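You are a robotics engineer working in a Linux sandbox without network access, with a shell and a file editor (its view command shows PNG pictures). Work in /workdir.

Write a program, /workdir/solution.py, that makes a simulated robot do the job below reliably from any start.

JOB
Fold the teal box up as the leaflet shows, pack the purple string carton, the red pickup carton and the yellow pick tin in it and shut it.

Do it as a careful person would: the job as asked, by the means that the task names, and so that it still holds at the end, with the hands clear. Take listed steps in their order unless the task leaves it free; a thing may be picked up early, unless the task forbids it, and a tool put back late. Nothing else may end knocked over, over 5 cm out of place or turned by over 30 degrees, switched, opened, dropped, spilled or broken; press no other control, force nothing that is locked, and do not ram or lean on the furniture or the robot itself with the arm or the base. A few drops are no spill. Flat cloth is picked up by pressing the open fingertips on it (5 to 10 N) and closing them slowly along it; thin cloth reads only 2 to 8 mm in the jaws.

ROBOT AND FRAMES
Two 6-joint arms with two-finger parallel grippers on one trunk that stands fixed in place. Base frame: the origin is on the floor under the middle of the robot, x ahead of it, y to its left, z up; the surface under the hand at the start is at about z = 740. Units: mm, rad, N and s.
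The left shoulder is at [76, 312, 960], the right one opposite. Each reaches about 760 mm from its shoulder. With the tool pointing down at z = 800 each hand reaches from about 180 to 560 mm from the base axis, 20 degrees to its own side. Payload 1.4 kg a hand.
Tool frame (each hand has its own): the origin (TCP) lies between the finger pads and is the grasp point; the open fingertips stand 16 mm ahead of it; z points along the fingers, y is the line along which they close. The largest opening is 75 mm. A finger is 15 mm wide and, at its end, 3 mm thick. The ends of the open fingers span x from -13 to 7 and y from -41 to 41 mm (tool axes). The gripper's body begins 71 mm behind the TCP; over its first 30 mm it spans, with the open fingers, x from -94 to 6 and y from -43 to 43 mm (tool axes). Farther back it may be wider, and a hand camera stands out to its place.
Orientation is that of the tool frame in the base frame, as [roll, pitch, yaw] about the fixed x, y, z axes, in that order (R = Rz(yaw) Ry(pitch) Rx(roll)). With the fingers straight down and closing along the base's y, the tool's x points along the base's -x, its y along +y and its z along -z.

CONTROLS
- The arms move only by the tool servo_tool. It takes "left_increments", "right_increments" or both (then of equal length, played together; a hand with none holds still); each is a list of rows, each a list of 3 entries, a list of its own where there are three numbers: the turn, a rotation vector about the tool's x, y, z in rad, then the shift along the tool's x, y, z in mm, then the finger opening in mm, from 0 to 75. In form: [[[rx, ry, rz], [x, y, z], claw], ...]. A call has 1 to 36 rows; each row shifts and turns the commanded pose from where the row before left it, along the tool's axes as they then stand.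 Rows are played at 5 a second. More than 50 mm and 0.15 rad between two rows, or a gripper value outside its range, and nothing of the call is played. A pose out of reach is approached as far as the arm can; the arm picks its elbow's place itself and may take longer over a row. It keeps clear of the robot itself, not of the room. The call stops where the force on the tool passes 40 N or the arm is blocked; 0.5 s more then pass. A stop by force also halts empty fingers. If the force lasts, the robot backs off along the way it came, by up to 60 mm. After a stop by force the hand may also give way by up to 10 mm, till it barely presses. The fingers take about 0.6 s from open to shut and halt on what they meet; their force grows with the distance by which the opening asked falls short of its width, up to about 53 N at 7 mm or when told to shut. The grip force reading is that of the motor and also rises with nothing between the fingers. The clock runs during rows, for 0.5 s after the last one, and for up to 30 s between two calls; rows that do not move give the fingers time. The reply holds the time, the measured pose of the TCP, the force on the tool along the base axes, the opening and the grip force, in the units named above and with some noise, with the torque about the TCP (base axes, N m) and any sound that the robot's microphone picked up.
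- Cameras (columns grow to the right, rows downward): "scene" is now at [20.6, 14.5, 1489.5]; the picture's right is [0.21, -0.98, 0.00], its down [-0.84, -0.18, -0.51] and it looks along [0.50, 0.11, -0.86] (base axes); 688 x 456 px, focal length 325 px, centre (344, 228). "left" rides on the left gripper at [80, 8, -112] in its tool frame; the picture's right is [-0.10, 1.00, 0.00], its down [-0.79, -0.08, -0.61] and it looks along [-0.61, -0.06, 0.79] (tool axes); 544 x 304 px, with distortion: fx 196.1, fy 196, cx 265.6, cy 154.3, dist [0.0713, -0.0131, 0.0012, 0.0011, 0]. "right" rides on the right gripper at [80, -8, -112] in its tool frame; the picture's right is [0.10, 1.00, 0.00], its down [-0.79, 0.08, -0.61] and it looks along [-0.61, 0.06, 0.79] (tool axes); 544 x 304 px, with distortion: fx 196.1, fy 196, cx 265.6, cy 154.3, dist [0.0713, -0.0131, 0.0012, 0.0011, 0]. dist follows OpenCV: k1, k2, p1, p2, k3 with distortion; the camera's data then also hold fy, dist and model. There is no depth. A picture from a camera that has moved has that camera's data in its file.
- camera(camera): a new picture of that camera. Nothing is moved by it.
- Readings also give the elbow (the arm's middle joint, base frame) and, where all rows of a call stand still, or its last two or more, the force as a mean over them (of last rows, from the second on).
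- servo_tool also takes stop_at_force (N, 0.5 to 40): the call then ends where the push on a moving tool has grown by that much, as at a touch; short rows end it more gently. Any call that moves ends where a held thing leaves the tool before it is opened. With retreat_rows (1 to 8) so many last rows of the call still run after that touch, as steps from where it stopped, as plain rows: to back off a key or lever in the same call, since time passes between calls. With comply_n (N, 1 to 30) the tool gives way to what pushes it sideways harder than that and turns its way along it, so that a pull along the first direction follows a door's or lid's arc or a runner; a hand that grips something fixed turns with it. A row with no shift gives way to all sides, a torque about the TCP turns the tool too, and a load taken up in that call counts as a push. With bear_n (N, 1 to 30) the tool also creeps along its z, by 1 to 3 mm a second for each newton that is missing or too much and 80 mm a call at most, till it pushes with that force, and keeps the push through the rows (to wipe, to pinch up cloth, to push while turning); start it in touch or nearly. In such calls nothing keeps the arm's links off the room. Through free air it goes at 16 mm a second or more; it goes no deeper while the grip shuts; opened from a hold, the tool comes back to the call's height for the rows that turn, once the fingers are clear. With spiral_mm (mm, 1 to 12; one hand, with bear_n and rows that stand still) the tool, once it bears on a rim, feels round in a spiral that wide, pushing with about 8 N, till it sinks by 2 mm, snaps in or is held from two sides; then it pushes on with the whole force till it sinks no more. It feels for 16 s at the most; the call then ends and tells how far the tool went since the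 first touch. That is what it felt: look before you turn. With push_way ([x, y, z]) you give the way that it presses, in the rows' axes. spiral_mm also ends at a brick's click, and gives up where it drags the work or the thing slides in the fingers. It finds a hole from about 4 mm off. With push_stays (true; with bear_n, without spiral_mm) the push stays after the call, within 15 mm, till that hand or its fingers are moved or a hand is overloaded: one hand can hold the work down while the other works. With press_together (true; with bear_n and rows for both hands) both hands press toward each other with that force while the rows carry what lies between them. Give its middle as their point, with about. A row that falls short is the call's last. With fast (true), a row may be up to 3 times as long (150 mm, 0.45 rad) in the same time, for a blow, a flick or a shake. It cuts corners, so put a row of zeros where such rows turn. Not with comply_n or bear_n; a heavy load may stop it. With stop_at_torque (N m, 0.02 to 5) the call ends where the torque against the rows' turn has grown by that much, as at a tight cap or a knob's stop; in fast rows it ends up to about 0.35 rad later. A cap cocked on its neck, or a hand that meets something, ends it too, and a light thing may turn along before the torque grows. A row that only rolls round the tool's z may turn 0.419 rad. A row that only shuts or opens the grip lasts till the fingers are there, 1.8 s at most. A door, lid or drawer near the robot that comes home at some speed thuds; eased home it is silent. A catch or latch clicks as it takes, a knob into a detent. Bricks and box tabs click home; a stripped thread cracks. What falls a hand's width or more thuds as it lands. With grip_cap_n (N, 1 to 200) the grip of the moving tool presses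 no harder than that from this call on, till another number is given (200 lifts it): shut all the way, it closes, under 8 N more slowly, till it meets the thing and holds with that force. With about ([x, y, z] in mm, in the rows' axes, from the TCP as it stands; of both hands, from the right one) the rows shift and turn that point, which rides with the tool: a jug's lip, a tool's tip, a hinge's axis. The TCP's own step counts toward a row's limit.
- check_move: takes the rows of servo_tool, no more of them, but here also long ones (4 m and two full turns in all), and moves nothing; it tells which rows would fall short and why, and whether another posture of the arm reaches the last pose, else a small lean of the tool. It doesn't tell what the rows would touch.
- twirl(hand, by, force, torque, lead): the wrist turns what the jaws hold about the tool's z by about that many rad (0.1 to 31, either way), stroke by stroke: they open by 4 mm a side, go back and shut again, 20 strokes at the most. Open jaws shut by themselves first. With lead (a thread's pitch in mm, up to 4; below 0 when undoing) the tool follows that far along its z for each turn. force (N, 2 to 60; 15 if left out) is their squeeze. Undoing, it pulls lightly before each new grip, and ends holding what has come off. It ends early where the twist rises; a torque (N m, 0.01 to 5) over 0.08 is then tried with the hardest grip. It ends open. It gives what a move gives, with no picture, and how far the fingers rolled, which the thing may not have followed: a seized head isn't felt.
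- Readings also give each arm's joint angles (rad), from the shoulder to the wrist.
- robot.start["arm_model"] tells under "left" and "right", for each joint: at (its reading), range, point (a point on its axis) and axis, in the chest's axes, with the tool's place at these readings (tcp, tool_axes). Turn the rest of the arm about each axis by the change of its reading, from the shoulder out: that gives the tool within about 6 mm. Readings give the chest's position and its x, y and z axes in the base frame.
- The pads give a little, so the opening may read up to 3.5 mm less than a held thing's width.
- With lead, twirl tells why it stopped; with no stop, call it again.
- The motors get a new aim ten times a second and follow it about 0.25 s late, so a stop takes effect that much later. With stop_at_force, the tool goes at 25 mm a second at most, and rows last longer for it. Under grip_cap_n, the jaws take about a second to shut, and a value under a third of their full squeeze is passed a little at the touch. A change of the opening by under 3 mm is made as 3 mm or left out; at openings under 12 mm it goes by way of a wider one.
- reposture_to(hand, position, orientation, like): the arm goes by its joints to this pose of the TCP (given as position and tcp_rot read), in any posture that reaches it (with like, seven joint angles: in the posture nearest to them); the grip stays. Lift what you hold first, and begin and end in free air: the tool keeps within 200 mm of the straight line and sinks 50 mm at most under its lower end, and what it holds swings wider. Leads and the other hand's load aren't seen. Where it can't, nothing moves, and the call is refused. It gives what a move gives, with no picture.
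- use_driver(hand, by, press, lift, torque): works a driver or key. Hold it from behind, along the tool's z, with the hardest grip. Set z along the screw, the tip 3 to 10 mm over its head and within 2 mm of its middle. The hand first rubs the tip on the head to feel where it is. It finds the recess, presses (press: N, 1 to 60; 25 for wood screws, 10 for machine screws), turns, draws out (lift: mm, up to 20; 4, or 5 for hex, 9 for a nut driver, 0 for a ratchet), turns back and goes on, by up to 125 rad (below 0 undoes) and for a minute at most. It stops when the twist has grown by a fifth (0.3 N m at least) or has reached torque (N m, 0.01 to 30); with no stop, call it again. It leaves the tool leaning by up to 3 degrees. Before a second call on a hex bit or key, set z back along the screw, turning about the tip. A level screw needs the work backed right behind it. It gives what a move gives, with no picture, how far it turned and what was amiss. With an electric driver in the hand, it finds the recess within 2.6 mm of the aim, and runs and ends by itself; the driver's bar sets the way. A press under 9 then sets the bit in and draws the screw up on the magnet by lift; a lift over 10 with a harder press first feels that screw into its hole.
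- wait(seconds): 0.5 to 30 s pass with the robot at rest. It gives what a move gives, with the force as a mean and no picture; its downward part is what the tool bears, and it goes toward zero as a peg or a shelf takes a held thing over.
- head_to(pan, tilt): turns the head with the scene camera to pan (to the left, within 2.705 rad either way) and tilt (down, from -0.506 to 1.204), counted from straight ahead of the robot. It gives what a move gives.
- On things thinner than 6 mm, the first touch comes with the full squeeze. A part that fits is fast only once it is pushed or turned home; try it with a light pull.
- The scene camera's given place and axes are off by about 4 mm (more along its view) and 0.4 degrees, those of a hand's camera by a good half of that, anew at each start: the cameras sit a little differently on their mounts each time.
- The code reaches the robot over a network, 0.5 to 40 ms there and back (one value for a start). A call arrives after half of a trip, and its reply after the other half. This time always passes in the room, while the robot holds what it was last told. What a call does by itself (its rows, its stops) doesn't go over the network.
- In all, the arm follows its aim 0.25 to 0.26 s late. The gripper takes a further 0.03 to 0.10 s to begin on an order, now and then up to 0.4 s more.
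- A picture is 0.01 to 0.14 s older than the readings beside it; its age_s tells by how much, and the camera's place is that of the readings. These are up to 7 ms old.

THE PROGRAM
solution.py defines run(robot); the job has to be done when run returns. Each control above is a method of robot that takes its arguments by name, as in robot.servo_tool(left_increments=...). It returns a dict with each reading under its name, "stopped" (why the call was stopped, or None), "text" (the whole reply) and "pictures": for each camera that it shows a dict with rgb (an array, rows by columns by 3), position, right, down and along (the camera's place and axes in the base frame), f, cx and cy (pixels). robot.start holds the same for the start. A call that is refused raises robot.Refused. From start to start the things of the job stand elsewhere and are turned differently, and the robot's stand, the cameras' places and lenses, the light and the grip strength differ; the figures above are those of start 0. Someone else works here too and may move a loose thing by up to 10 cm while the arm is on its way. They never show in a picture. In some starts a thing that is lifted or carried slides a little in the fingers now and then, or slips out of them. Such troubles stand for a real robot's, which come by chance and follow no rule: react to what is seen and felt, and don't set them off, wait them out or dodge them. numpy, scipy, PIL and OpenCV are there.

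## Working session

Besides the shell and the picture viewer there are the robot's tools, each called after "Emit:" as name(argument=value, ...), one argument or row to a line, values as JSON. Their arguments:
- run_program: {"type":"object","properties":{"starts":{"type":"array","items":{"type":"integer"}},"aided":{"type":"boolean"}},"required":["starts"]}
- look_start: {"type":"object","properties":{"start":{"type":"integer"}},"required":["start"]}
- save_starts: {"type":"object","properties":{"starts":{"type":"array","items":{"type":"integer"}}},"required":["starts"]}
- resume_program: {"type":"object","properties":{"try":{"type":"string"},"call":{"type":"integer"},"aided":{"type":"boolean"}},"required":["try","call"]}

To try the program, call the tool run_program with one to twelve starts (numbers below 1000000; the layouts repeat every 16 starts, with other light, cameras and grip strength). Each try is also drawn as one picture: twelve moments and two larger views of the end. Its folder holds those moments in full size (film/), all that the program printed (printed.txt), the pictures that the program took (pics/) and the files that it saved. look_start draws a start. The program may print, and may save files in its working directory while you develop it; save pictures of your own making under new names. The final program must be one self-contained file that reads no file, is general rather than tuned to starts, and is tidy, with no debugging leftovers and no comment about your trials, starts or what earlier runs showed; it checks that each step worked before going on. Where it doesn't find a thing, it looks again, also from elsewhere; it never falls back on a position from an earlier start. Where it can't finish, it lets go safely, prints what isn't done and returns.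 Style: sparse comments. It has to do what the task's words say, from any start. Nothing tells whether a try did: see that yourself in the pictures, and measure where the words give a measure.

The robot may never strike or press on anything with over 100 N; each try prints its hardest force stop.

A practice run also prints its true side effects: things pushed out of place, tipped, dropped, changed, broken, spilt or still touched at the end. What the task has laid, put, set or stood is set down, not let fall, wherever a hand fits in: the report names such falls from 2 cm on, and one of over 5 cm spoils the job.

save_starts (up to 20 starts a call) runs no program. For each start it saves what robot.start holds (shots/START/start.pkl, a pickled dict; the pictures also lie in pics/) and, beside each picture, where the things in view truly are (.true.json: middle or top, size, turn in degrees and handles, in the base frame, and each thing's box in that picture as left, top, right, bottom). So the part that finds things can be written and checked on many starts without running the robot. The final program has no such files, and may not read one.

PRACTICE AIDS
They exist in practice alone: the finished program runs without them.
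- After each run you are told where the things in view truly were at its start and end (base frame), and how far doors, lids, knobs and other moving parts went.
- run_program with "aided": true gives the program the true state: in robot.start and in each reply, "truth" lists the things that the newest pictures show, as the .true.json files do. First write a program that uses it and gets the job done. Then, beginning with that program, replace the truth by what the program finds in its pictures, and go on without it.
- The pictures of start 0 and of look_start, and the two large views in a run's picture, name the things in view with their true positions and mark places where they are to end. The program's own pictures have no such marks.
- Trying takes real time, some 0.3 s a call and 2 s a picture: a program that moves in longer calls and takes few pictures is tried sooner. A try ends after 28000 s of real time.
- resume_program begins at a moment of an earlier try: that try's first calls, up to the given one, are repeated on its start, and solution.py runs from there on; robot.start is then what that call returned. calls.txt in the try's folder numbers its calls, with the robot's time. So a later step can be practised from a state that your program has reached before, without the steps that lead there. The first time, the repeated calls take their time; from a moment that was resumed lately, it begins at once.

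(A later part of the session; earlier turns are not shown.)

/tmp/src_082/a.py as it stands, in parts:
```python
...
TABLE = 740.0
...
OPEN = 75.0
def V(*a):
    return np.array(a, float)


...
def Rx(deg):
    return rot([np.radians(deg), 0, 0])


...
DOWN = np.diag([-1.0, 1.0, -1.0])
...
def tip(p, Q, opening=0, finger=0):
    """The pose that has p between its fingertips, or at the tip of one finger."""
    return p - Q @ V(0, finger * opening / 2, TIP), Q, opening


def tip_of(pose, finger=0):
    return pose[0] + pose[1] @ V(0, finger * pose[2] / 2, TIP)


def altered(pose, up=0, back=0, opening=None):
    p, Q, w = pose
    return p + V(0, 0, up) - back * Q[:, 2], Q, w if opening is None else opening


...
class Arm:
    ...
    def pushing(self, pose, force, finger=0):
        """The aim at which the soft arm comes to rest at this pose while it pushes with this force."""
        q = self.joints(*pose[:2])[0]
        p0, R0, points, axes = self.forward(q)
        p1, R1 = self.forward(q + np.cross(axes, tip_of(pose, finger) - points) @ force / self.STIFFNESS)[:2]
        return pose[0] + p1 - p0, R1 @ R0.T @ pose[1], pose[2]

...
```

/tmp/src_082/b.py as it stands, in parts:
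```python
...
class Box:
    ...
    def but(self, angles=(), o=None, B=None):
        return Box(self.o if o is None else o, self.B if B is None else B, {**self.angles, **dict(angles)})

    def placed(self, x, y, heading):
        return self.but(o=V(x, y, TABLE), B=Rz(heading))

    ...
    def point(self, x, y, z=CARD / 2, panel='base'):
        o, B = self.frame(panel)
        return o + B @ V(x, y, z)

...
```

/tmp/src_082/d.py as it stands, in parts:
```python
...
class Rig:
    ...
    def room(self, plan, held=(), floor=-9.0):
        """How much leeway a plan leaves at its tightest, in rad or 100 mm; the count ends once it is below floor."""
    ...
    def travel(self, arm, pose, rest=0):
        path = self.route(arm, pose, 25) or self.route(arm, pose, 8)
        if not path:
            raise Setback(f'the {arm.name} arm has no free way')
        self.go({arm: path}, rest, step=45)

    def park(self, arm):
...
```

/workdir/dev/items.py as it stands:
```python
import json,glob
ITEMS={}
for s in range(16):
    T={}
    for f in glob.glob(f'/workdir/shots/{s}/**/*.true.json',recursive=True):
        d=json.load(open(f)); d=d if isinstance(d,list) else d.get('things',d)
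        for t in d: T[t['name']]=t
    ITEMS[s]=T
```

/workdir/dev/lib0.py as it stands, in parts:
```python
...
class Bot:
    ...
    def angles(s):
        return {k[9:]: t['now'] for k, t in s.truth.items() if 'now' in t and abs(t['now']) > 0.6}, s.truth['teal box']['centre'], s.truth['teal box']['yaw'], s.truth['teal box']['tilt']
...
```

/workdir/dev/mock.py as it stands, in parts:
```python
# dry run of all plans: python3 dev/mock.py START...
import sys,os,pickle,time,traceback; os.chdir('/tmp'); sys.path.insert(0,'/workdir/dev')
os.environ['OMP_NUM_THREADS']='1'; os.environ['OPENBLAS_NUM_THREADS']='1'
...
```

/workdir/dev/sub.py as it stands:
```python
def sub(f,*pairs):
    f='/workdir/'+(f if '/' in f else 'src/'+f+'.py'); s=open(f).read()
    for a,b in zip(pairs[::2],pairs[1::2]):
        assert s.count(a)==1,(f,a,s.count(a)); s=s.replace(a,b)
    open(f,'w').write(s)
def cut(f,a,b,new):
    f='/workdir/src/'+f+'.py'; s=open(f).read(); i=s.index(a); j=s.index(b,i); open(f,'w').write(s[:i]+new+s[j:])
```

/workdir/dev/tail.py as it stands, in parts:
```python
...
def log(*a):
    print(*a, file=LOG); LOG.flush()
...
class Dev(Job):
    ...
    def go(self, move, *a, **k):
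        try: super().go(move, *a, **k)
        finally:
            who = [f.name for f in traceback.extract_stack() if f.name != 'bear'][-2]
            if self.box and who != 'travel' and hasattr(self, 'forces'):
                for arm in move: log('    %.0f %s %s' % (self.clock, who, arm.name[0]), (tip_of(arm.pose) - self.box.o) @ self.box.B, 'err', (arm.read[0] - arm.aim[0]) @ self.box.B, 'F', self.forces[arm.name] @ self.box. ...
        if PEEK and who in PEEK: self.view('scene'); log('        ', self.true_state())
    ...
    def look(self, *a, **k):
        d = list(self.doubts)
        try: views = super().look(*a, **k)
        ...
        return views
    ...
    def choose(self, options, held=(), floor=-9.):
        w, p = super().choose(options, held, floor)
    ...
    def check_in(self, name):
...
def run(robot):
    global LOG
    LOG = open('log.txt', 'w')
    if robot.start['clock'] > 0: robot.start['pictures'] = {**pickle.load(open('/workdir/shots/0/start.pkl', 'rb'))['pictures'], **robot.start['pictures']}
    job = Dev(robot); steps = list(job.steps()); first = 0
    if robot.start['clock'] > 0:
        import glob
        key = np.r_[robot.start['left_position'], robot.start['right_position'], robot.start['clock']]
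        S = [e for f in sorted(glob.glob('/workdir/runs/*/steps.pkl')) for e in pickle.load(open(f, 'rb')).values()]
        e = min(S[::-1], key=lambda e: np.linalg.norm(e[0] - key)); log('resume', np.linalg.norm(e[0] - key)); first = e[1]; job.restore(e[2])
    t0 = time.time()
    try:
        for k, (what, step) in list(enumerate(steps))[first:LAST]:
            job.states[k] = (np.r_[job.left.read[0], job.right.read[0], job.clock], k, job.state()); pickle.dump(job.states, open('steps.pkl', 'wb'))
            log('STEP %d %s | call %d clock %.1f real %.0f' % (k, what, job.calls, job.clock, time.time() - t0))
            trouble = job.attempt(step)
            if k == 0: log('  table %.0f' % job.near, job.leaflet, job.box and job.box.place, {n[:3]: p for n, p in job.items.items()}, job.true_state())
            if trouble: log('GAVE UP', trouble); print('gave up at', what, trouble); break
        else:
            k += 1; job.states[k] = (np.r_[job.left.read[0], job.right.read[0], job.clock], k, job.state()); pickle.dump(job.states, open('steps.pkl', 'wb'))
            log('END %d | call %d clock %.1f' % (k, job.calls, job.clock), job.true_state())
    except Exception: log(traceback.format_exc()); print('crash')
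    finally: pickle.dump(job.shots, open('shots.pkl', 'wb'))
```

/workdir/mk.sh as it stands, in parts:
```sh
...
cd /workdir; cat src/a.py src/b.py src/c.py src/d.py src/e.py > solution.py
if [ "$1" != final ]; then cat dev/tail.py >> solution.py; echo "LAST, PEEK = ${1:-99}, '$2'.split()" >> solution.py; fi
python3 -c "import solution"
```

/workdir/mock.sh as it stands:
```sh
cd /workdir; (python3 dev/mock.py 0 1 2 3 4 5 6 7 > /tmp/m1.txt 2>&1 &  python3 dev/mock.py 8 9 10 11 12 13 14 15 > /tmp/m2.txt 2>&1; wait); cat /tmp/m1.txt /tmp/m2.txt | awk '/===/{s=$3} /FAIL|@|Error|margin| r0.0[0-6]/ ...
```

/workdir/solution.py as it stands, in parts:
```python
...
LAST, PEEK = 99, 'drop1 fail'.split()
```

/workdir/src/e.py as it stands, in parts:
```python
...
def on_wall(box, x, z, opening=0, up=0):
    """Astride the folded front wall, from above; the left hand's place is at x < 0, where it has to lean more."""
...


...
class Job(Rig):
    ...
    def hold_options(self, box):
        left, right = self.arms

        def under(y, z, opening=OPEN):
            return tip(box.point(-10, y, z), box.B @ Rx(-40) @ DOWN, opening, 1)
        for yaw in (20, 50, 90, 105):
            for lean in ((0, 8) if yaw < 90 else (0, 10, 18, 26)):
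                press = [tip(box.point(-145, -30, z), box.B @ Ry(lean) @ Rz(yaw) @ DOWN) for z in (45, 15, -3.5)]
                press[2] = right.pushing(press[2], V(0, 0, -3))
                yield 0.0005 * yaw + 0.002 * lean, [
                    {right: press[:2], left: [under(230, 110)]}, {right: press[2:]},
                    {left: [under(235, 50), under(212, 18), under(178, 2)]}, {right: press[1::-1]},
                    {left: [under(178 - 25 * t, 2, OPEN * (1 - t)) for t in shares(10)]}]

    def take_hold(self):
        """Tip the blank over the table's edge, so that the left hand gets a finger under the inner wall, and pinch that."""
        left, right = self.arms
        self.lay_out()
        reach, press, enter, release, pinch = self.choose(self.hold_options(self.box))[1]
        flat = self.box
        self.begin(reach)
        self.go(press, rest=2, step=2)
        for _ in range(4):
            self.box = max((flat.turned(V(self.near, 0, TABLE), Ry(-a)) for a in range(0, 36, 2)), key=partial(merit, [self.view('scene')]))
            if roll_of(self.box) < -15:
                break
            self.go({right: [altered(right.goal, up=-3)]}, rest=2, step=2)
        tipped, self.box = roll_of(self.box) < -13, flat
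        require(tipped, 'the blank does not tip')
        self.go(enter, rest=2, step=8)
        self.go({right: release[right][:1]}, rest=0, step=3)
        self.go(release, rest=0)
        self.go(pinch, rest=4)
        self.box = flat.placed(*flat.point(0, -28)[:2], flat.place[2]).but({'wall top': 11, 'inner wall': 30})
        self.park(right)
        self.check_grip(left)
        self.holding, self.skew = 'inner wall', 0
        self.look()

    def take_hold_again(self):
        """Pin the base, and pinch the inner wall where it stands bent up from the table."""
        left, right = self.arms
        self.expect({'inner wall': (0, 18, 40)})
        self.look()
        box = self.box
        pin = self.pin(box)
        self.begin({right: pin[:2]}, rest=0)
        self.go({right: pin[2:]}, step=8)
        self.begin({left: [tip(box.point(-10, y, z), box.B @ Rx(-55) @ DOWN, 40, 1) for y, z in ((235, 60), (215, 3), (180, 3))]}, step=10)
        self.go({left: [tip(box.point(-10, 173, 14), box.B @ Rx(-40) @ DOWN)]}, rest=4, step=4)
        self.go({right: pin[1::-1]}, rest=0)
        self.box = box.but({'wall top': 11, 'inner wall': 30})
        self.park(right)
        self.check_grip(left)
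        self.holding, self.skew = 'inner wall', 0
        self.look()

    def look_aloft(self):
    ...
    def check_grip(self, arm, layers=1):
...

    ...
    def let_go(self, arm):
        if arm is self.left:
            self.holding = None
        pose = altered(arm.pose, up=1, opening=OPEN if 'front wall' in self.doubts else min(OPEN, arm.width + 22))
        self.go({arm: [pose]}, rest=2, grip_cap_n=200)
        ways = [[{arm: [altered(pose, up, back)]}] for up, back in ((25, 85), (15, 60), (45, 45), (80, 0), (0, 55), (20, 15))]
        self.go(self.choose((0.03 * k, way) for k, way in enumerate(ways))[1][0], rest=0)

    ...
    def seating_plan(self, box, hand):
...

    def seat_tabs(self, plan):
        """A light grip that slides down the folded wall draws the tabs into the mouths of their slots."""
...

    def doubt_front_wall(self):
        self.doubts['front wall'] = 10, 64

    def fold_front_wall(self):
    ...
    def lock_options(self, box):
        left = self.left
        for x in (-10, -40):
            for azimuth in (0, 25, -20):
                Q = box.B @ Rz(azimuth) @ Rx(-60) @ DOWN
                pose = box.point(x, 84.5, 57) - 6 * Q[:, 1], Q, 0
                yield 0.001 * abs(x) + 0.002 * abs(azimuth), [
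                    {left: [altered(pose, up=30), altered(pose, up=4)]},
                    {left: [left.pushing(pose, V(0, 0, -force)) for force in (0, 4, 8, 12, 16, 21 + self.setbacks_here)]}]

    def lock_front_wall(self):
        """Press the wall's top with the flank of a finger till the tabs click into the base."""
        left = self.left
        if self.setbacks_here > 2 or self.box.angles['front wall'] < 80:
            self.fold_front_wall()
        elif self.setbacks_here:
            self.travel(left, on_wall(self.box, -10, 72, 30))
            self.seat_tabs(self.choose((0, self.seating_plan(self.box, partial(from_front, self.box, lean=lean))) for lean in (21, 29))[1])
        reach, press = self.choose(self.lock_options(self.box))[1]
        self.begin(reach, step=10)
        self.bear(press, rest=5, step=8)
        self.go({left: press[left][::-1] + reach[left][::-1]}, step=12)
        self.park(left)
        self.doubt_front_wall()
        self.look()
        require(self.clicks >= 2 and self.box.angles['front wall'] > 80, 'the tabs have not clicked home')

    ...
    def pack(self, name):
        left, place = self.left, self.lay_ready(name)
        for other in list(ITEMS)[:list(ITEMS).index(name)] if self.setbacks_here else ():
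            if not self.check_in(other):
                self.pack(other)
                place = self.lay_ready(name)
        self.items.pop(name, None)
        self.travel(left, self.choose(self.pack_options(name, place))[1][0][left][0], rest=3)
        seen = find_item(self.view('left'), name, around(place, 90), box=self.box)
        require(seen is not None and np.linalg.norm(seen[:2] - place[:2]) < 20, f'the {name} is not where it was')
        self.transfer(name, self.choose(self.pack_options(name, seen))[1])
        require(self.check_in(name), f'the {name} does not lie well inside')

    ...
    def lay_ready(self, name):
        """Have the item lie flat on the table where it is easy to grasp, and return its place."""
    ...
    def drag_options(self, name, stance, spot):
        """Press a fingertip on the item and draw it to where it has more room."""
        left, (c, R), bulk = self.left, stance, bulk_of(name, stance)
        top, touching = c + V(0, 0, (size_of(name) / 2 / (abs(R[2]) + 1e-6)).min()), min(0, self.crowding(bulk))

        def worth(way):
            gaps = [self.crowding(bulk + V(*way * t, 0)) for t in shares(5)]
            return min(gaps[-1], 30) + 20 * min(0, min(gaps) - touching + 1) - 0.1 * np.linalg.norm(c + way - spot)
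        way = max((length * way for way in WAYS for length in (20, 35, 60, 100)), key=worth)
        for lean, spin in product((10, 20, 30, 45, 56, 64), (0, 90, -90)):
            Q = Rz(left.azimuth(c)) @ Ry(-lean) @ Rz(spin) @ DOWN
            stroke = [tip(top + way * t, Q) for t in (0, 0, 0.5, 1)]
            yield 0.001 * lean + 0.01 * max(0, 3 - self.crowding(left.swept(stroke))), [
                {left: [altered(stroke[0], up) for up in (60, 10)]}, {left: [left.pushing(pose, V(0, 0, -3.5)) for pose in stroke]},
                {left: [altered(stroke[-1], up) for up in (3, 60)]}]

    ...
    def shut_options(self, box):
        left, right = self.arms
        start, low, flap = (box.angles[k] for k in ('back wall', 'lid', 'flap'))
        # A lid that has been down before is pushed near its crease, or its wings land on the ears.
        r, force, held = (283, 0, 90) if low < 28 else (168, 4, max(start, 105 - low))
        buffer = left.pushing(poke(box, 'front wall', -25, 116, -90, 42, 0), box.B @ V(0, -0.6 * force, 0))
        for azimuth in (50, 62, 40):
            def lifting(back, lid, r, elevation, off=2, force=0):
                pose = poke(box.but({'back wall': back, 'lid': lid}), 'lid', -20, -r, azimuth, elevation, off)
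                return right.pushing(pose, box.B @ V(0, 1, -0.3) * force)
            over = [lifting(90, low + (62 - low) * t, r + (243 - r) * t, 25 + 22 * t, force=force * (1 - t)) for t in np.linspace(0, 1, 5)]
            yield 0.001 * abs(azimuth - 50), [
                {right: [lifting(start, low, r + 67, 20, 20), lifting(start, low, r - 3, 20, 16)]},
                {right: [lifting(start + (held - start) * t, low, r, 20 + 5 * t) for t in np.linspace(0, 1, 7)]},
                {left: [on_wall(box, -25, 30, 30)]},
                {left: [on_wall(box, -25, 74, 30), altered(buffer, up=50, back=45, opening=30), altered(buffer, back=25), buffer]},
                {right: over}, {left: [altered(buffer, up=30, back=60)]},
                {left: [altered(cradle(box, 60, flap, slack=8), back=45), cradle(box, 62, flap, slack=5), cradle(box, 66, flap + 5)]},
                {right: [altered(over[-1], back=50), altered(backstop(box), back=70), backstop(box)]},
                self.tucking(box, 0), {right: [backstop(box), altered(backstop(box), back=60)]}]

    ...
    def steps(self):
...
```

```bash
cd /workdir; cp -r src /tmp/src_083; python3 - <<'EOF'
import sys; sys.path.insert(0,'/workdir/dev')
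from sub import *
sub('e',
"""        self.box = flat.placed(*flat.point(0, -28)[:2], flat.place[2]).but({'wall top': 11, 'inner wall': 30})
        self.park(right)
        self.check_grip(left)
        self.holding, self.skew = 'inner wall', 0
        self.look()
""",
"""        self.confirm_hold(flat.placed(*flat.point(0, -28)[:2], flat.place[2]))
""",
"""        self.box = box.but({'wall top': 11, 'inner wall': 30})
        self.park(right)
        self.check_grip(left)
        self.holding, self.skew = 'inner wall', 0
        self.look()
""",
"""        self.confirm_hold(box)

    def confirm_hold(self, box):
        \"\"\"Jaws that are wedged aslant on the inner wall shut flat once the hand nods into its plane.\"\"\"
        left, home = self.left, self.left.goal
        self.box = box.but({'wall top': 11, 'inner wall': 30})
        self.park(self.right)
        self.check_grip(left)
        for height in (24, 32, 40):
            if left.width > 4:
                self.go({left: [tip(V(*tip_of(home)[:2], TABLE + height), box.B @ Rx(-58) @ DOWN)]}, rest=3, step=10)
        self.go({left: [altered(home, up=TABLE + 12 - tip_of(home)[2])]}, rest=2, step=10)
        self.check_grip(left)
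        self.holding, self.skew = 'inner wall', 0
        self.look()
""",
"""        pose = altered(arm.pose, up=1, opening=OPEN if 'front wall' in self.doubts else min(OPEN, arm.width + 22))
""",
"""        wider = 0 if arm.width < 0.9 else OPEN if 'front wall' in self.doubts else 22
        pose = altered(arm.pose, up=1, opening=min(OPEN, arm.width + wider))
""",
"""    def doubt_front_wall(self):""",
"""    def seat_tabs_again(self):
        self.travel(self.left, on_wall(self.box, -10, 72, 30))
        self.seat_tabs(self.choose((0, self.seating_plan(self.box, partial(from_front, self.box, lean=lean))) for lean in (21, 29))[1])

    def doubt_front_wall(self):""",
"""        left, right = self.arms
        creased = self.box""",
"""        left, right = self.arms
        if self.box.angles['front wall'] > 80:
            return self.seat_tabs_again()
        creased = self.box""",
"""        if self.setbacks_here > 2 or self.box.angles['front wall'] < 80:
            self.fold_front_wall()
        elif self.setbacks_here:
            self.travel(left, on_wall(self.box, -10, 72, 30))
            self.seat_tabs(self.choose((0, self.seating_plan(self.box, partial(from_front, self.box, lean=lean))) for lean in (21, 29))[1])
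""",
"""        if self.setbacks_here:
            self.fold_front_wall()
""",
"for force in (0, 4, 8, 12, 16, 21 + self.setbacks_here)]}]",
"for force in (0, 4, 8, 12, 16 if self.setbacks_here % 2 else 19)]}]",
"if low < 28 else", "if low < 36 else",
"""            stroke = [tip(top + way * t, Q) for t in (0, 0, 0.5, 1)]
""",
"""            stroke = [tip(top + way * t, Q) for t in (0, 0.2, 0.6, 1)]
            pulls = [V(0, 0, -3.5) + pull * way / np.linalg.norm(way) for pull in (0, 2.5, 3, 3)]
""",
"{left: [left.pushing(pose, V(0, 0, -3.5)) for pose in stroke]},", "{left: list(map(left.pushing, stroke, pulls))},",
"""        left, place = self.left, self.lay_ready(name)
        for other""",
"""        if self.setbacks_here > 2 and self.check_in(name):
            return
        left, place = self.left, self.lay_ready(name)
        for other""",
)
sub('dev/tail.py', "    t0 = time.time()\n", """    if 'nod' in PEEK and robot.start['clock'] > 0:
        log('before', job.left.width); job.confirm_hold(job.box); log('after', job.left.width)
    t0 = time.time()
""")
EOF
cat mk.sh; sh mk.sh 15 "nod confirm_hold"; sh mock.sh 2>&1 | tail -30
```

```text
# sh mk.sh [LAST [PEEK]] builds the dev program; sh mk.sh final builds the real one
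cd /workdir; cat src/a.py src/b.py src/c.py src/d.py src/e.py > solution.py
if [ "$1" != final ]; then cat dev/tail.py >> solution.py; echo "LAST, PEEK = ${1:-99}, '$2'.split()" >> solution.py; fi
python3 -c "import solution"
3: 5 take hold of the blank | 78s cpu 2 | [ 325. -272.    1.] take_hold w-0.05 r0.05
4: 21 set the box ready | 535s cpu 3 | [ 375. -165.  -15.] spot [ 375. -165.  -15.] 2.5s; arrange w0.06 r0.06
4: 23 pack the red pickup ca | 707s cpu 2 | [ 375. -165.  -15.] FAIL examine; lay_ready w0.20 r0.20; lay_ready w0.20 r0.20; FAIL examine; lay_ready w0.20 r0.20; lay_ready w0.20 r0.20; FAIL e
4: 24 pack the yellow pick t | 731s cpu 1 | [ 375. -165.  -15.] is_handy w-0.04 r0.04 J3:l@0.1; pack w-0.04 r0.04 J3:l@0.1; pack w-0.04 r0.04 J3:l@0.1
```

```bash
cd /workdir; cat > /tmp/t15.py <<'EOF'
import sys; sys.argv=['x']; __name__='m'
exec(open('/workdir/dev/mock.py').read())
class M(Mock):
    def confirm_hold(self, box):
        home=self.left.goal
        print(self.s, box.place.round(), [round(self.room([{self.left:[tip(V(*tip_of(home)[:2], TABLE + h), box.B @ Rx(-58) @ DOWN)]}]),2) for h in (24,32,40)], flush=True)
for s in range(16):
    j=M(s)
    for k,(what,step) in list(enumerate(j.steps()))[:6]: step()
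EOF
python3 /tmp/t15.py
```

```text
0 [ 424. -153.   -0.] [np.float64(0.18), 0.2, 0.2]
1 [ 425. -153.    3.] [np.float64(0.06), np.float64(0.14), 0.2]
2 [ 374. -224.   -0.] [np.float64(0.05), np.float64(0.12), 0.2]
3 [ 325. -272.    1.] [0.2, 0.2, 0.2]
4 [ 425. -289.   -0.] [0.2, 0.2, 0.2]
5 [ 372. -289.   -2.] [np.float64(0.1), np.float64(0.17), 0.2]
6 [ 328. -246.   -1.] [0.2, 0.2, 0.2]
7 [ 370. -118.    1.] [np.float64(0.09), np.float64(0.16), 0.2]
8 [ 470. -224.    1.] [np.float64(0.12), np.float64(0.2), 0.2]
9 [ 414. -184.    3.] [0.2, 0.2, 0.2]
10 [ 424. -165.   -0.] [0.2, 0.2, 0.2]
11 [ 382. -301.    4.] [0.2, 0.2, 0.2]
12 [ 370. -130.   -2.] [0.2, 0.2, 0.2]
13 [ 376. -168.   -1.] [np.float64(0.12), np.float64(0.19), 0.2]
14 [ 380. -210.    3.] [0.2, 0.2, 0.2]
15 [ 424. -202.    0.] [0.2, 0.2, 0.2]
```

Emit:
resume_program(
  try="083_start48",
  call=98,
  aided=true,
)

```text
start 48: the program ran to its end; ended at 542 s after 131 calls; force stops 0; side effects: none; picture: runs/084_start48/film.png
truly, at the start (base frame, mm): teal box middle [501.0, -110.0, 741.0], turned 166.0 degrees; purple string carton middle [521.0, 194.0, 750.0], turned 102.0 degrees; teal box inside top [500.0, -112.0, 743.0], turned 166.0 degrees; red pickup carton middle [395.0, 248.0, 753.0], turned 86.0 degrees; yellow pick tin middle [615.0, 166.0, 749.0], turned 29.0 degrees; teal box right back ear middle [348.0, -193.0, 741.0], turned to 0.0 degrees (shut 90.0, open 0.0); teal box right side middle [376.0, -79.0, 741.0], turned to 0.0 degrees (shut 90.0, open 0.0); teal box right front ear middle [405.0, 35.0, 741.0], turned to -0.0 degrees (shut 90.0, open 0.0); teal box right lid wing middle [329.0, -309.0, 741.0], turned to 0.0 degrees (shut 90.0,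 open 0.0); teal box back wall middle [472.0, -225.0, 741.0], turned to -0.0 degrees (shut 90.0, open 0.0); teal box inner wall middle [543.0, 62.0, 741.0], turned to -0.0 degrees (shut 90.0, open 0.0); teal box wall top middle [536.0, 34.0, 741.0], turned to -0.0 degrees (shut 90.0, open 0.0); teal box front wall middle [529.0, 5.0, 741.0], turned to -0.0 degrees (shut 90.0, open 0.0); teal box lid middle [445.0, -334.0, 741.0], turned to 0.0 degrees (shut 90.0, open 0.0); caddy middle [500.0, 440.0, 756.0], turned -90.0 degrees; teal box left back ear middle [596.0, -255.0, 741.0], turned to 0.0 degrees (shut 90.0, open 0.0)
truly, at the end (base frame, mm): teal box middle [391.0, -228.0, 742.0], turned 179.0 degrees; purple string carton middle [521.0, 194.0, 750.0], turned 102.0 degrees; teal box inside top [391.0, -230.0, 743.0], turned 179.0 degrees; red pickup carton middle [395.0, 248.0, 753.0], turned 86.0 degrees; yellow pick tin middle [615.0, 166.0, 749.0], turned 29.0 degrees; teal box right lid wing middle [271.0, -462.0, 741.0], turned to -0.0 degrees (shut 90.0, open 0.0); teal box lid flap middle [388.0, -568.0, 742.0], turned to 0.0 degrees (shut 90.0, open 0.0); teal box lid middle [389.0, -459.0, 741.0], turned to 0.1 degrees (shut 90.0, open 0.0); teal box right back ear middle [318.0, -317.0, 768.0], turned to 86.8 degrees (shut 90.0, open 0.0); teal box back wall middle [390.0, -346.0, 742.0], turned to -0.1 degrees (shut 90.0, open 0.0); teal box left lid wing middle [507.0, -464.0, 742.0], turned to 0.7 degrees (shut 90.0, open 0.0); teal box left back ear middle [462.0, -319.0, 768.0], turned to 86.5 degrees (shut 90.0, open 0.0); caddy middle [500.0, 440.0, 756.0], turned -90.0 degrees; teal box right side middle [289.0, -227.0, 768.0], turned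 to 89.9 degrees (shut 90.0, open 0.0); teal box left side middle [493.0, -229.0, 768.0], turned to 89.9 degrees (shut 90.0, open 0.0)
truly, parts that move: teal box right back ear turns from 90 (shut) to 0 (open) degrees: 0 at the start, -27.8 to 149.3 on the way, 86.8 at the end; teal box right side turns from 90 (shut) to 0 (open) degrees: 0 at the start, -6.9 to 147.9 on the way, 89.9 at the end; teal box right front ear turns from 90 (shut) to 0 (open) degrees: -0 at the start, -27.8 to 148.8 on the way, 89.6 at the end; teal box right lid wing turns from 90 (shut) to 0 (open) degrees: 0 at the start, -0.8 to 0 on the way, -0 at the end; teal box back wall turns from 90 (shut) to 0 (open) degrees: -0 at the start, -1.8 to 1.7 on the way, -0.1 at the end; teal box inner wall turns from 90 (shut) to 0 (open) degrees: -0 at the start, -0 to 99.4 on the way, 95.6 at the end; teal box wall top turns from 90 (shut) to 0 (open) degrees: -0 at the start, -0 to 97.7 on the way, 83.6 at the end; teal box front wall turns from 90 (shut) to 0 (open) degrees: -0 at the start, -2.2 to 90.6 on the way, 89.5 at the end
```

```bash
cd /workdir; head -16 runs/084_start48/log.txt | cut -c1-190; grep -E "arrange l|SETB|END" runs/084_start48/log.txt | cut -c1-170
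```

```text
resume 0.2236067977500203
before 7.8
    225 confirm_hold l [ -7.5 188.3  27.8] err [ 1.4 -1.3  3.8] F [ 0.2 -0.7  0.2] w 2.0
         T[[ 421. -157.  742.] -2 tilt 0] fw=7 wt=12 iw=12
    226 confirm_hold l [ -8.  181.8  26.3] err [ 0.6 -7.  13.6] F [0.4 0.3 2. ] w 2.0
         T[[ 422. -158.  742.] -2 tilt 0] wt=14 iw=31
  look #2 226s trust 0.90 [ 412.5 -156.6   -1.8] roll -0  | T[[ 422. -158.  742.] -2 tilt 0] wt=14 iw=31
after 2.0
STEP 6 raise the near side | call 103 clock 226.5 real 0
  spot [ 425. -165.    0.] -> None 1.5s
  choose raise_side worth 0.15 room 0.20
    232 raise_side l [ 16.5 175.   80.1] err [ 5.7 -4.   6.3] F [-4.3  0.7  0.8] w 2.0
  look #3 232s trust 0.71 [ 421.7 -158.2   -2.9] roll 17  | T[[ 431. -160.  784.] -3 tilt 17] fs=3 fw=8 wt=11 iw=30
  choose raise_side worth 0.17 room 0.20
    239 begin r [-120.1  -19.9    5.1] err [1.  0.  2.2] F [-0.6 -1.5  2.3] w 63.6
    241 raise_side r [-116.3  -21.6    9.7] err [-0.6 -1.5 -1.3] F [-2.6  0.3 -0.6] w 4.3
    259 arrange l [-32.7 178.9  28.1] err [ 11.9 -11.6  19.7] F [ 4.  -0.5  3.6] w 2.0
    262 arrange l [-11.6 175.4  28.2] err [12.3 -8.9 19.4] F [0.9 1.2 4.9] w 2.0
    324 arrange l [ -9.4 176.6  27.9] err [  6.2 -11.2  19.2] F [ 0.3 -0.1  3.9] w 2.0
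    361 arrange l [  7.4 104.   27.6] err [  7.1 -12.   25.6] F [1.3 0.  5.8] w 2.0
    388 arrange l [ -9.3 180.9  20.2] err [ 5.  -6.6 19.9] F [ 0.5 -0.1  3.3] w 2.0
    414 arrange l [ -9.  177.   25.9] err [  8.1 -17.6  30.7] F [-0.   1.7  4.2] w 2.0
    440 arrange l [ -9.  176.3  26.7] err [  8.  -14.7  26.2] F [-1.   1.   5.5] w 2.0
    464 arrange l [ -8.9 176.2  27. ] err [  7.9 -13.7  25.9] F [-1.6  2.2  5.3] w 2.0
END 15 | call 229 clock 542.2 T[[ 391. -228.  742.] -1 tilt 0] fs=90 ns=90 ffe=90 nfe=90 fbe=86 nbe=87 fw=90 wt=84 iw=96
```

```bash
cd /workdir; sh mk.sh 99 "drop1 fail"
```

```text
(no output)
```

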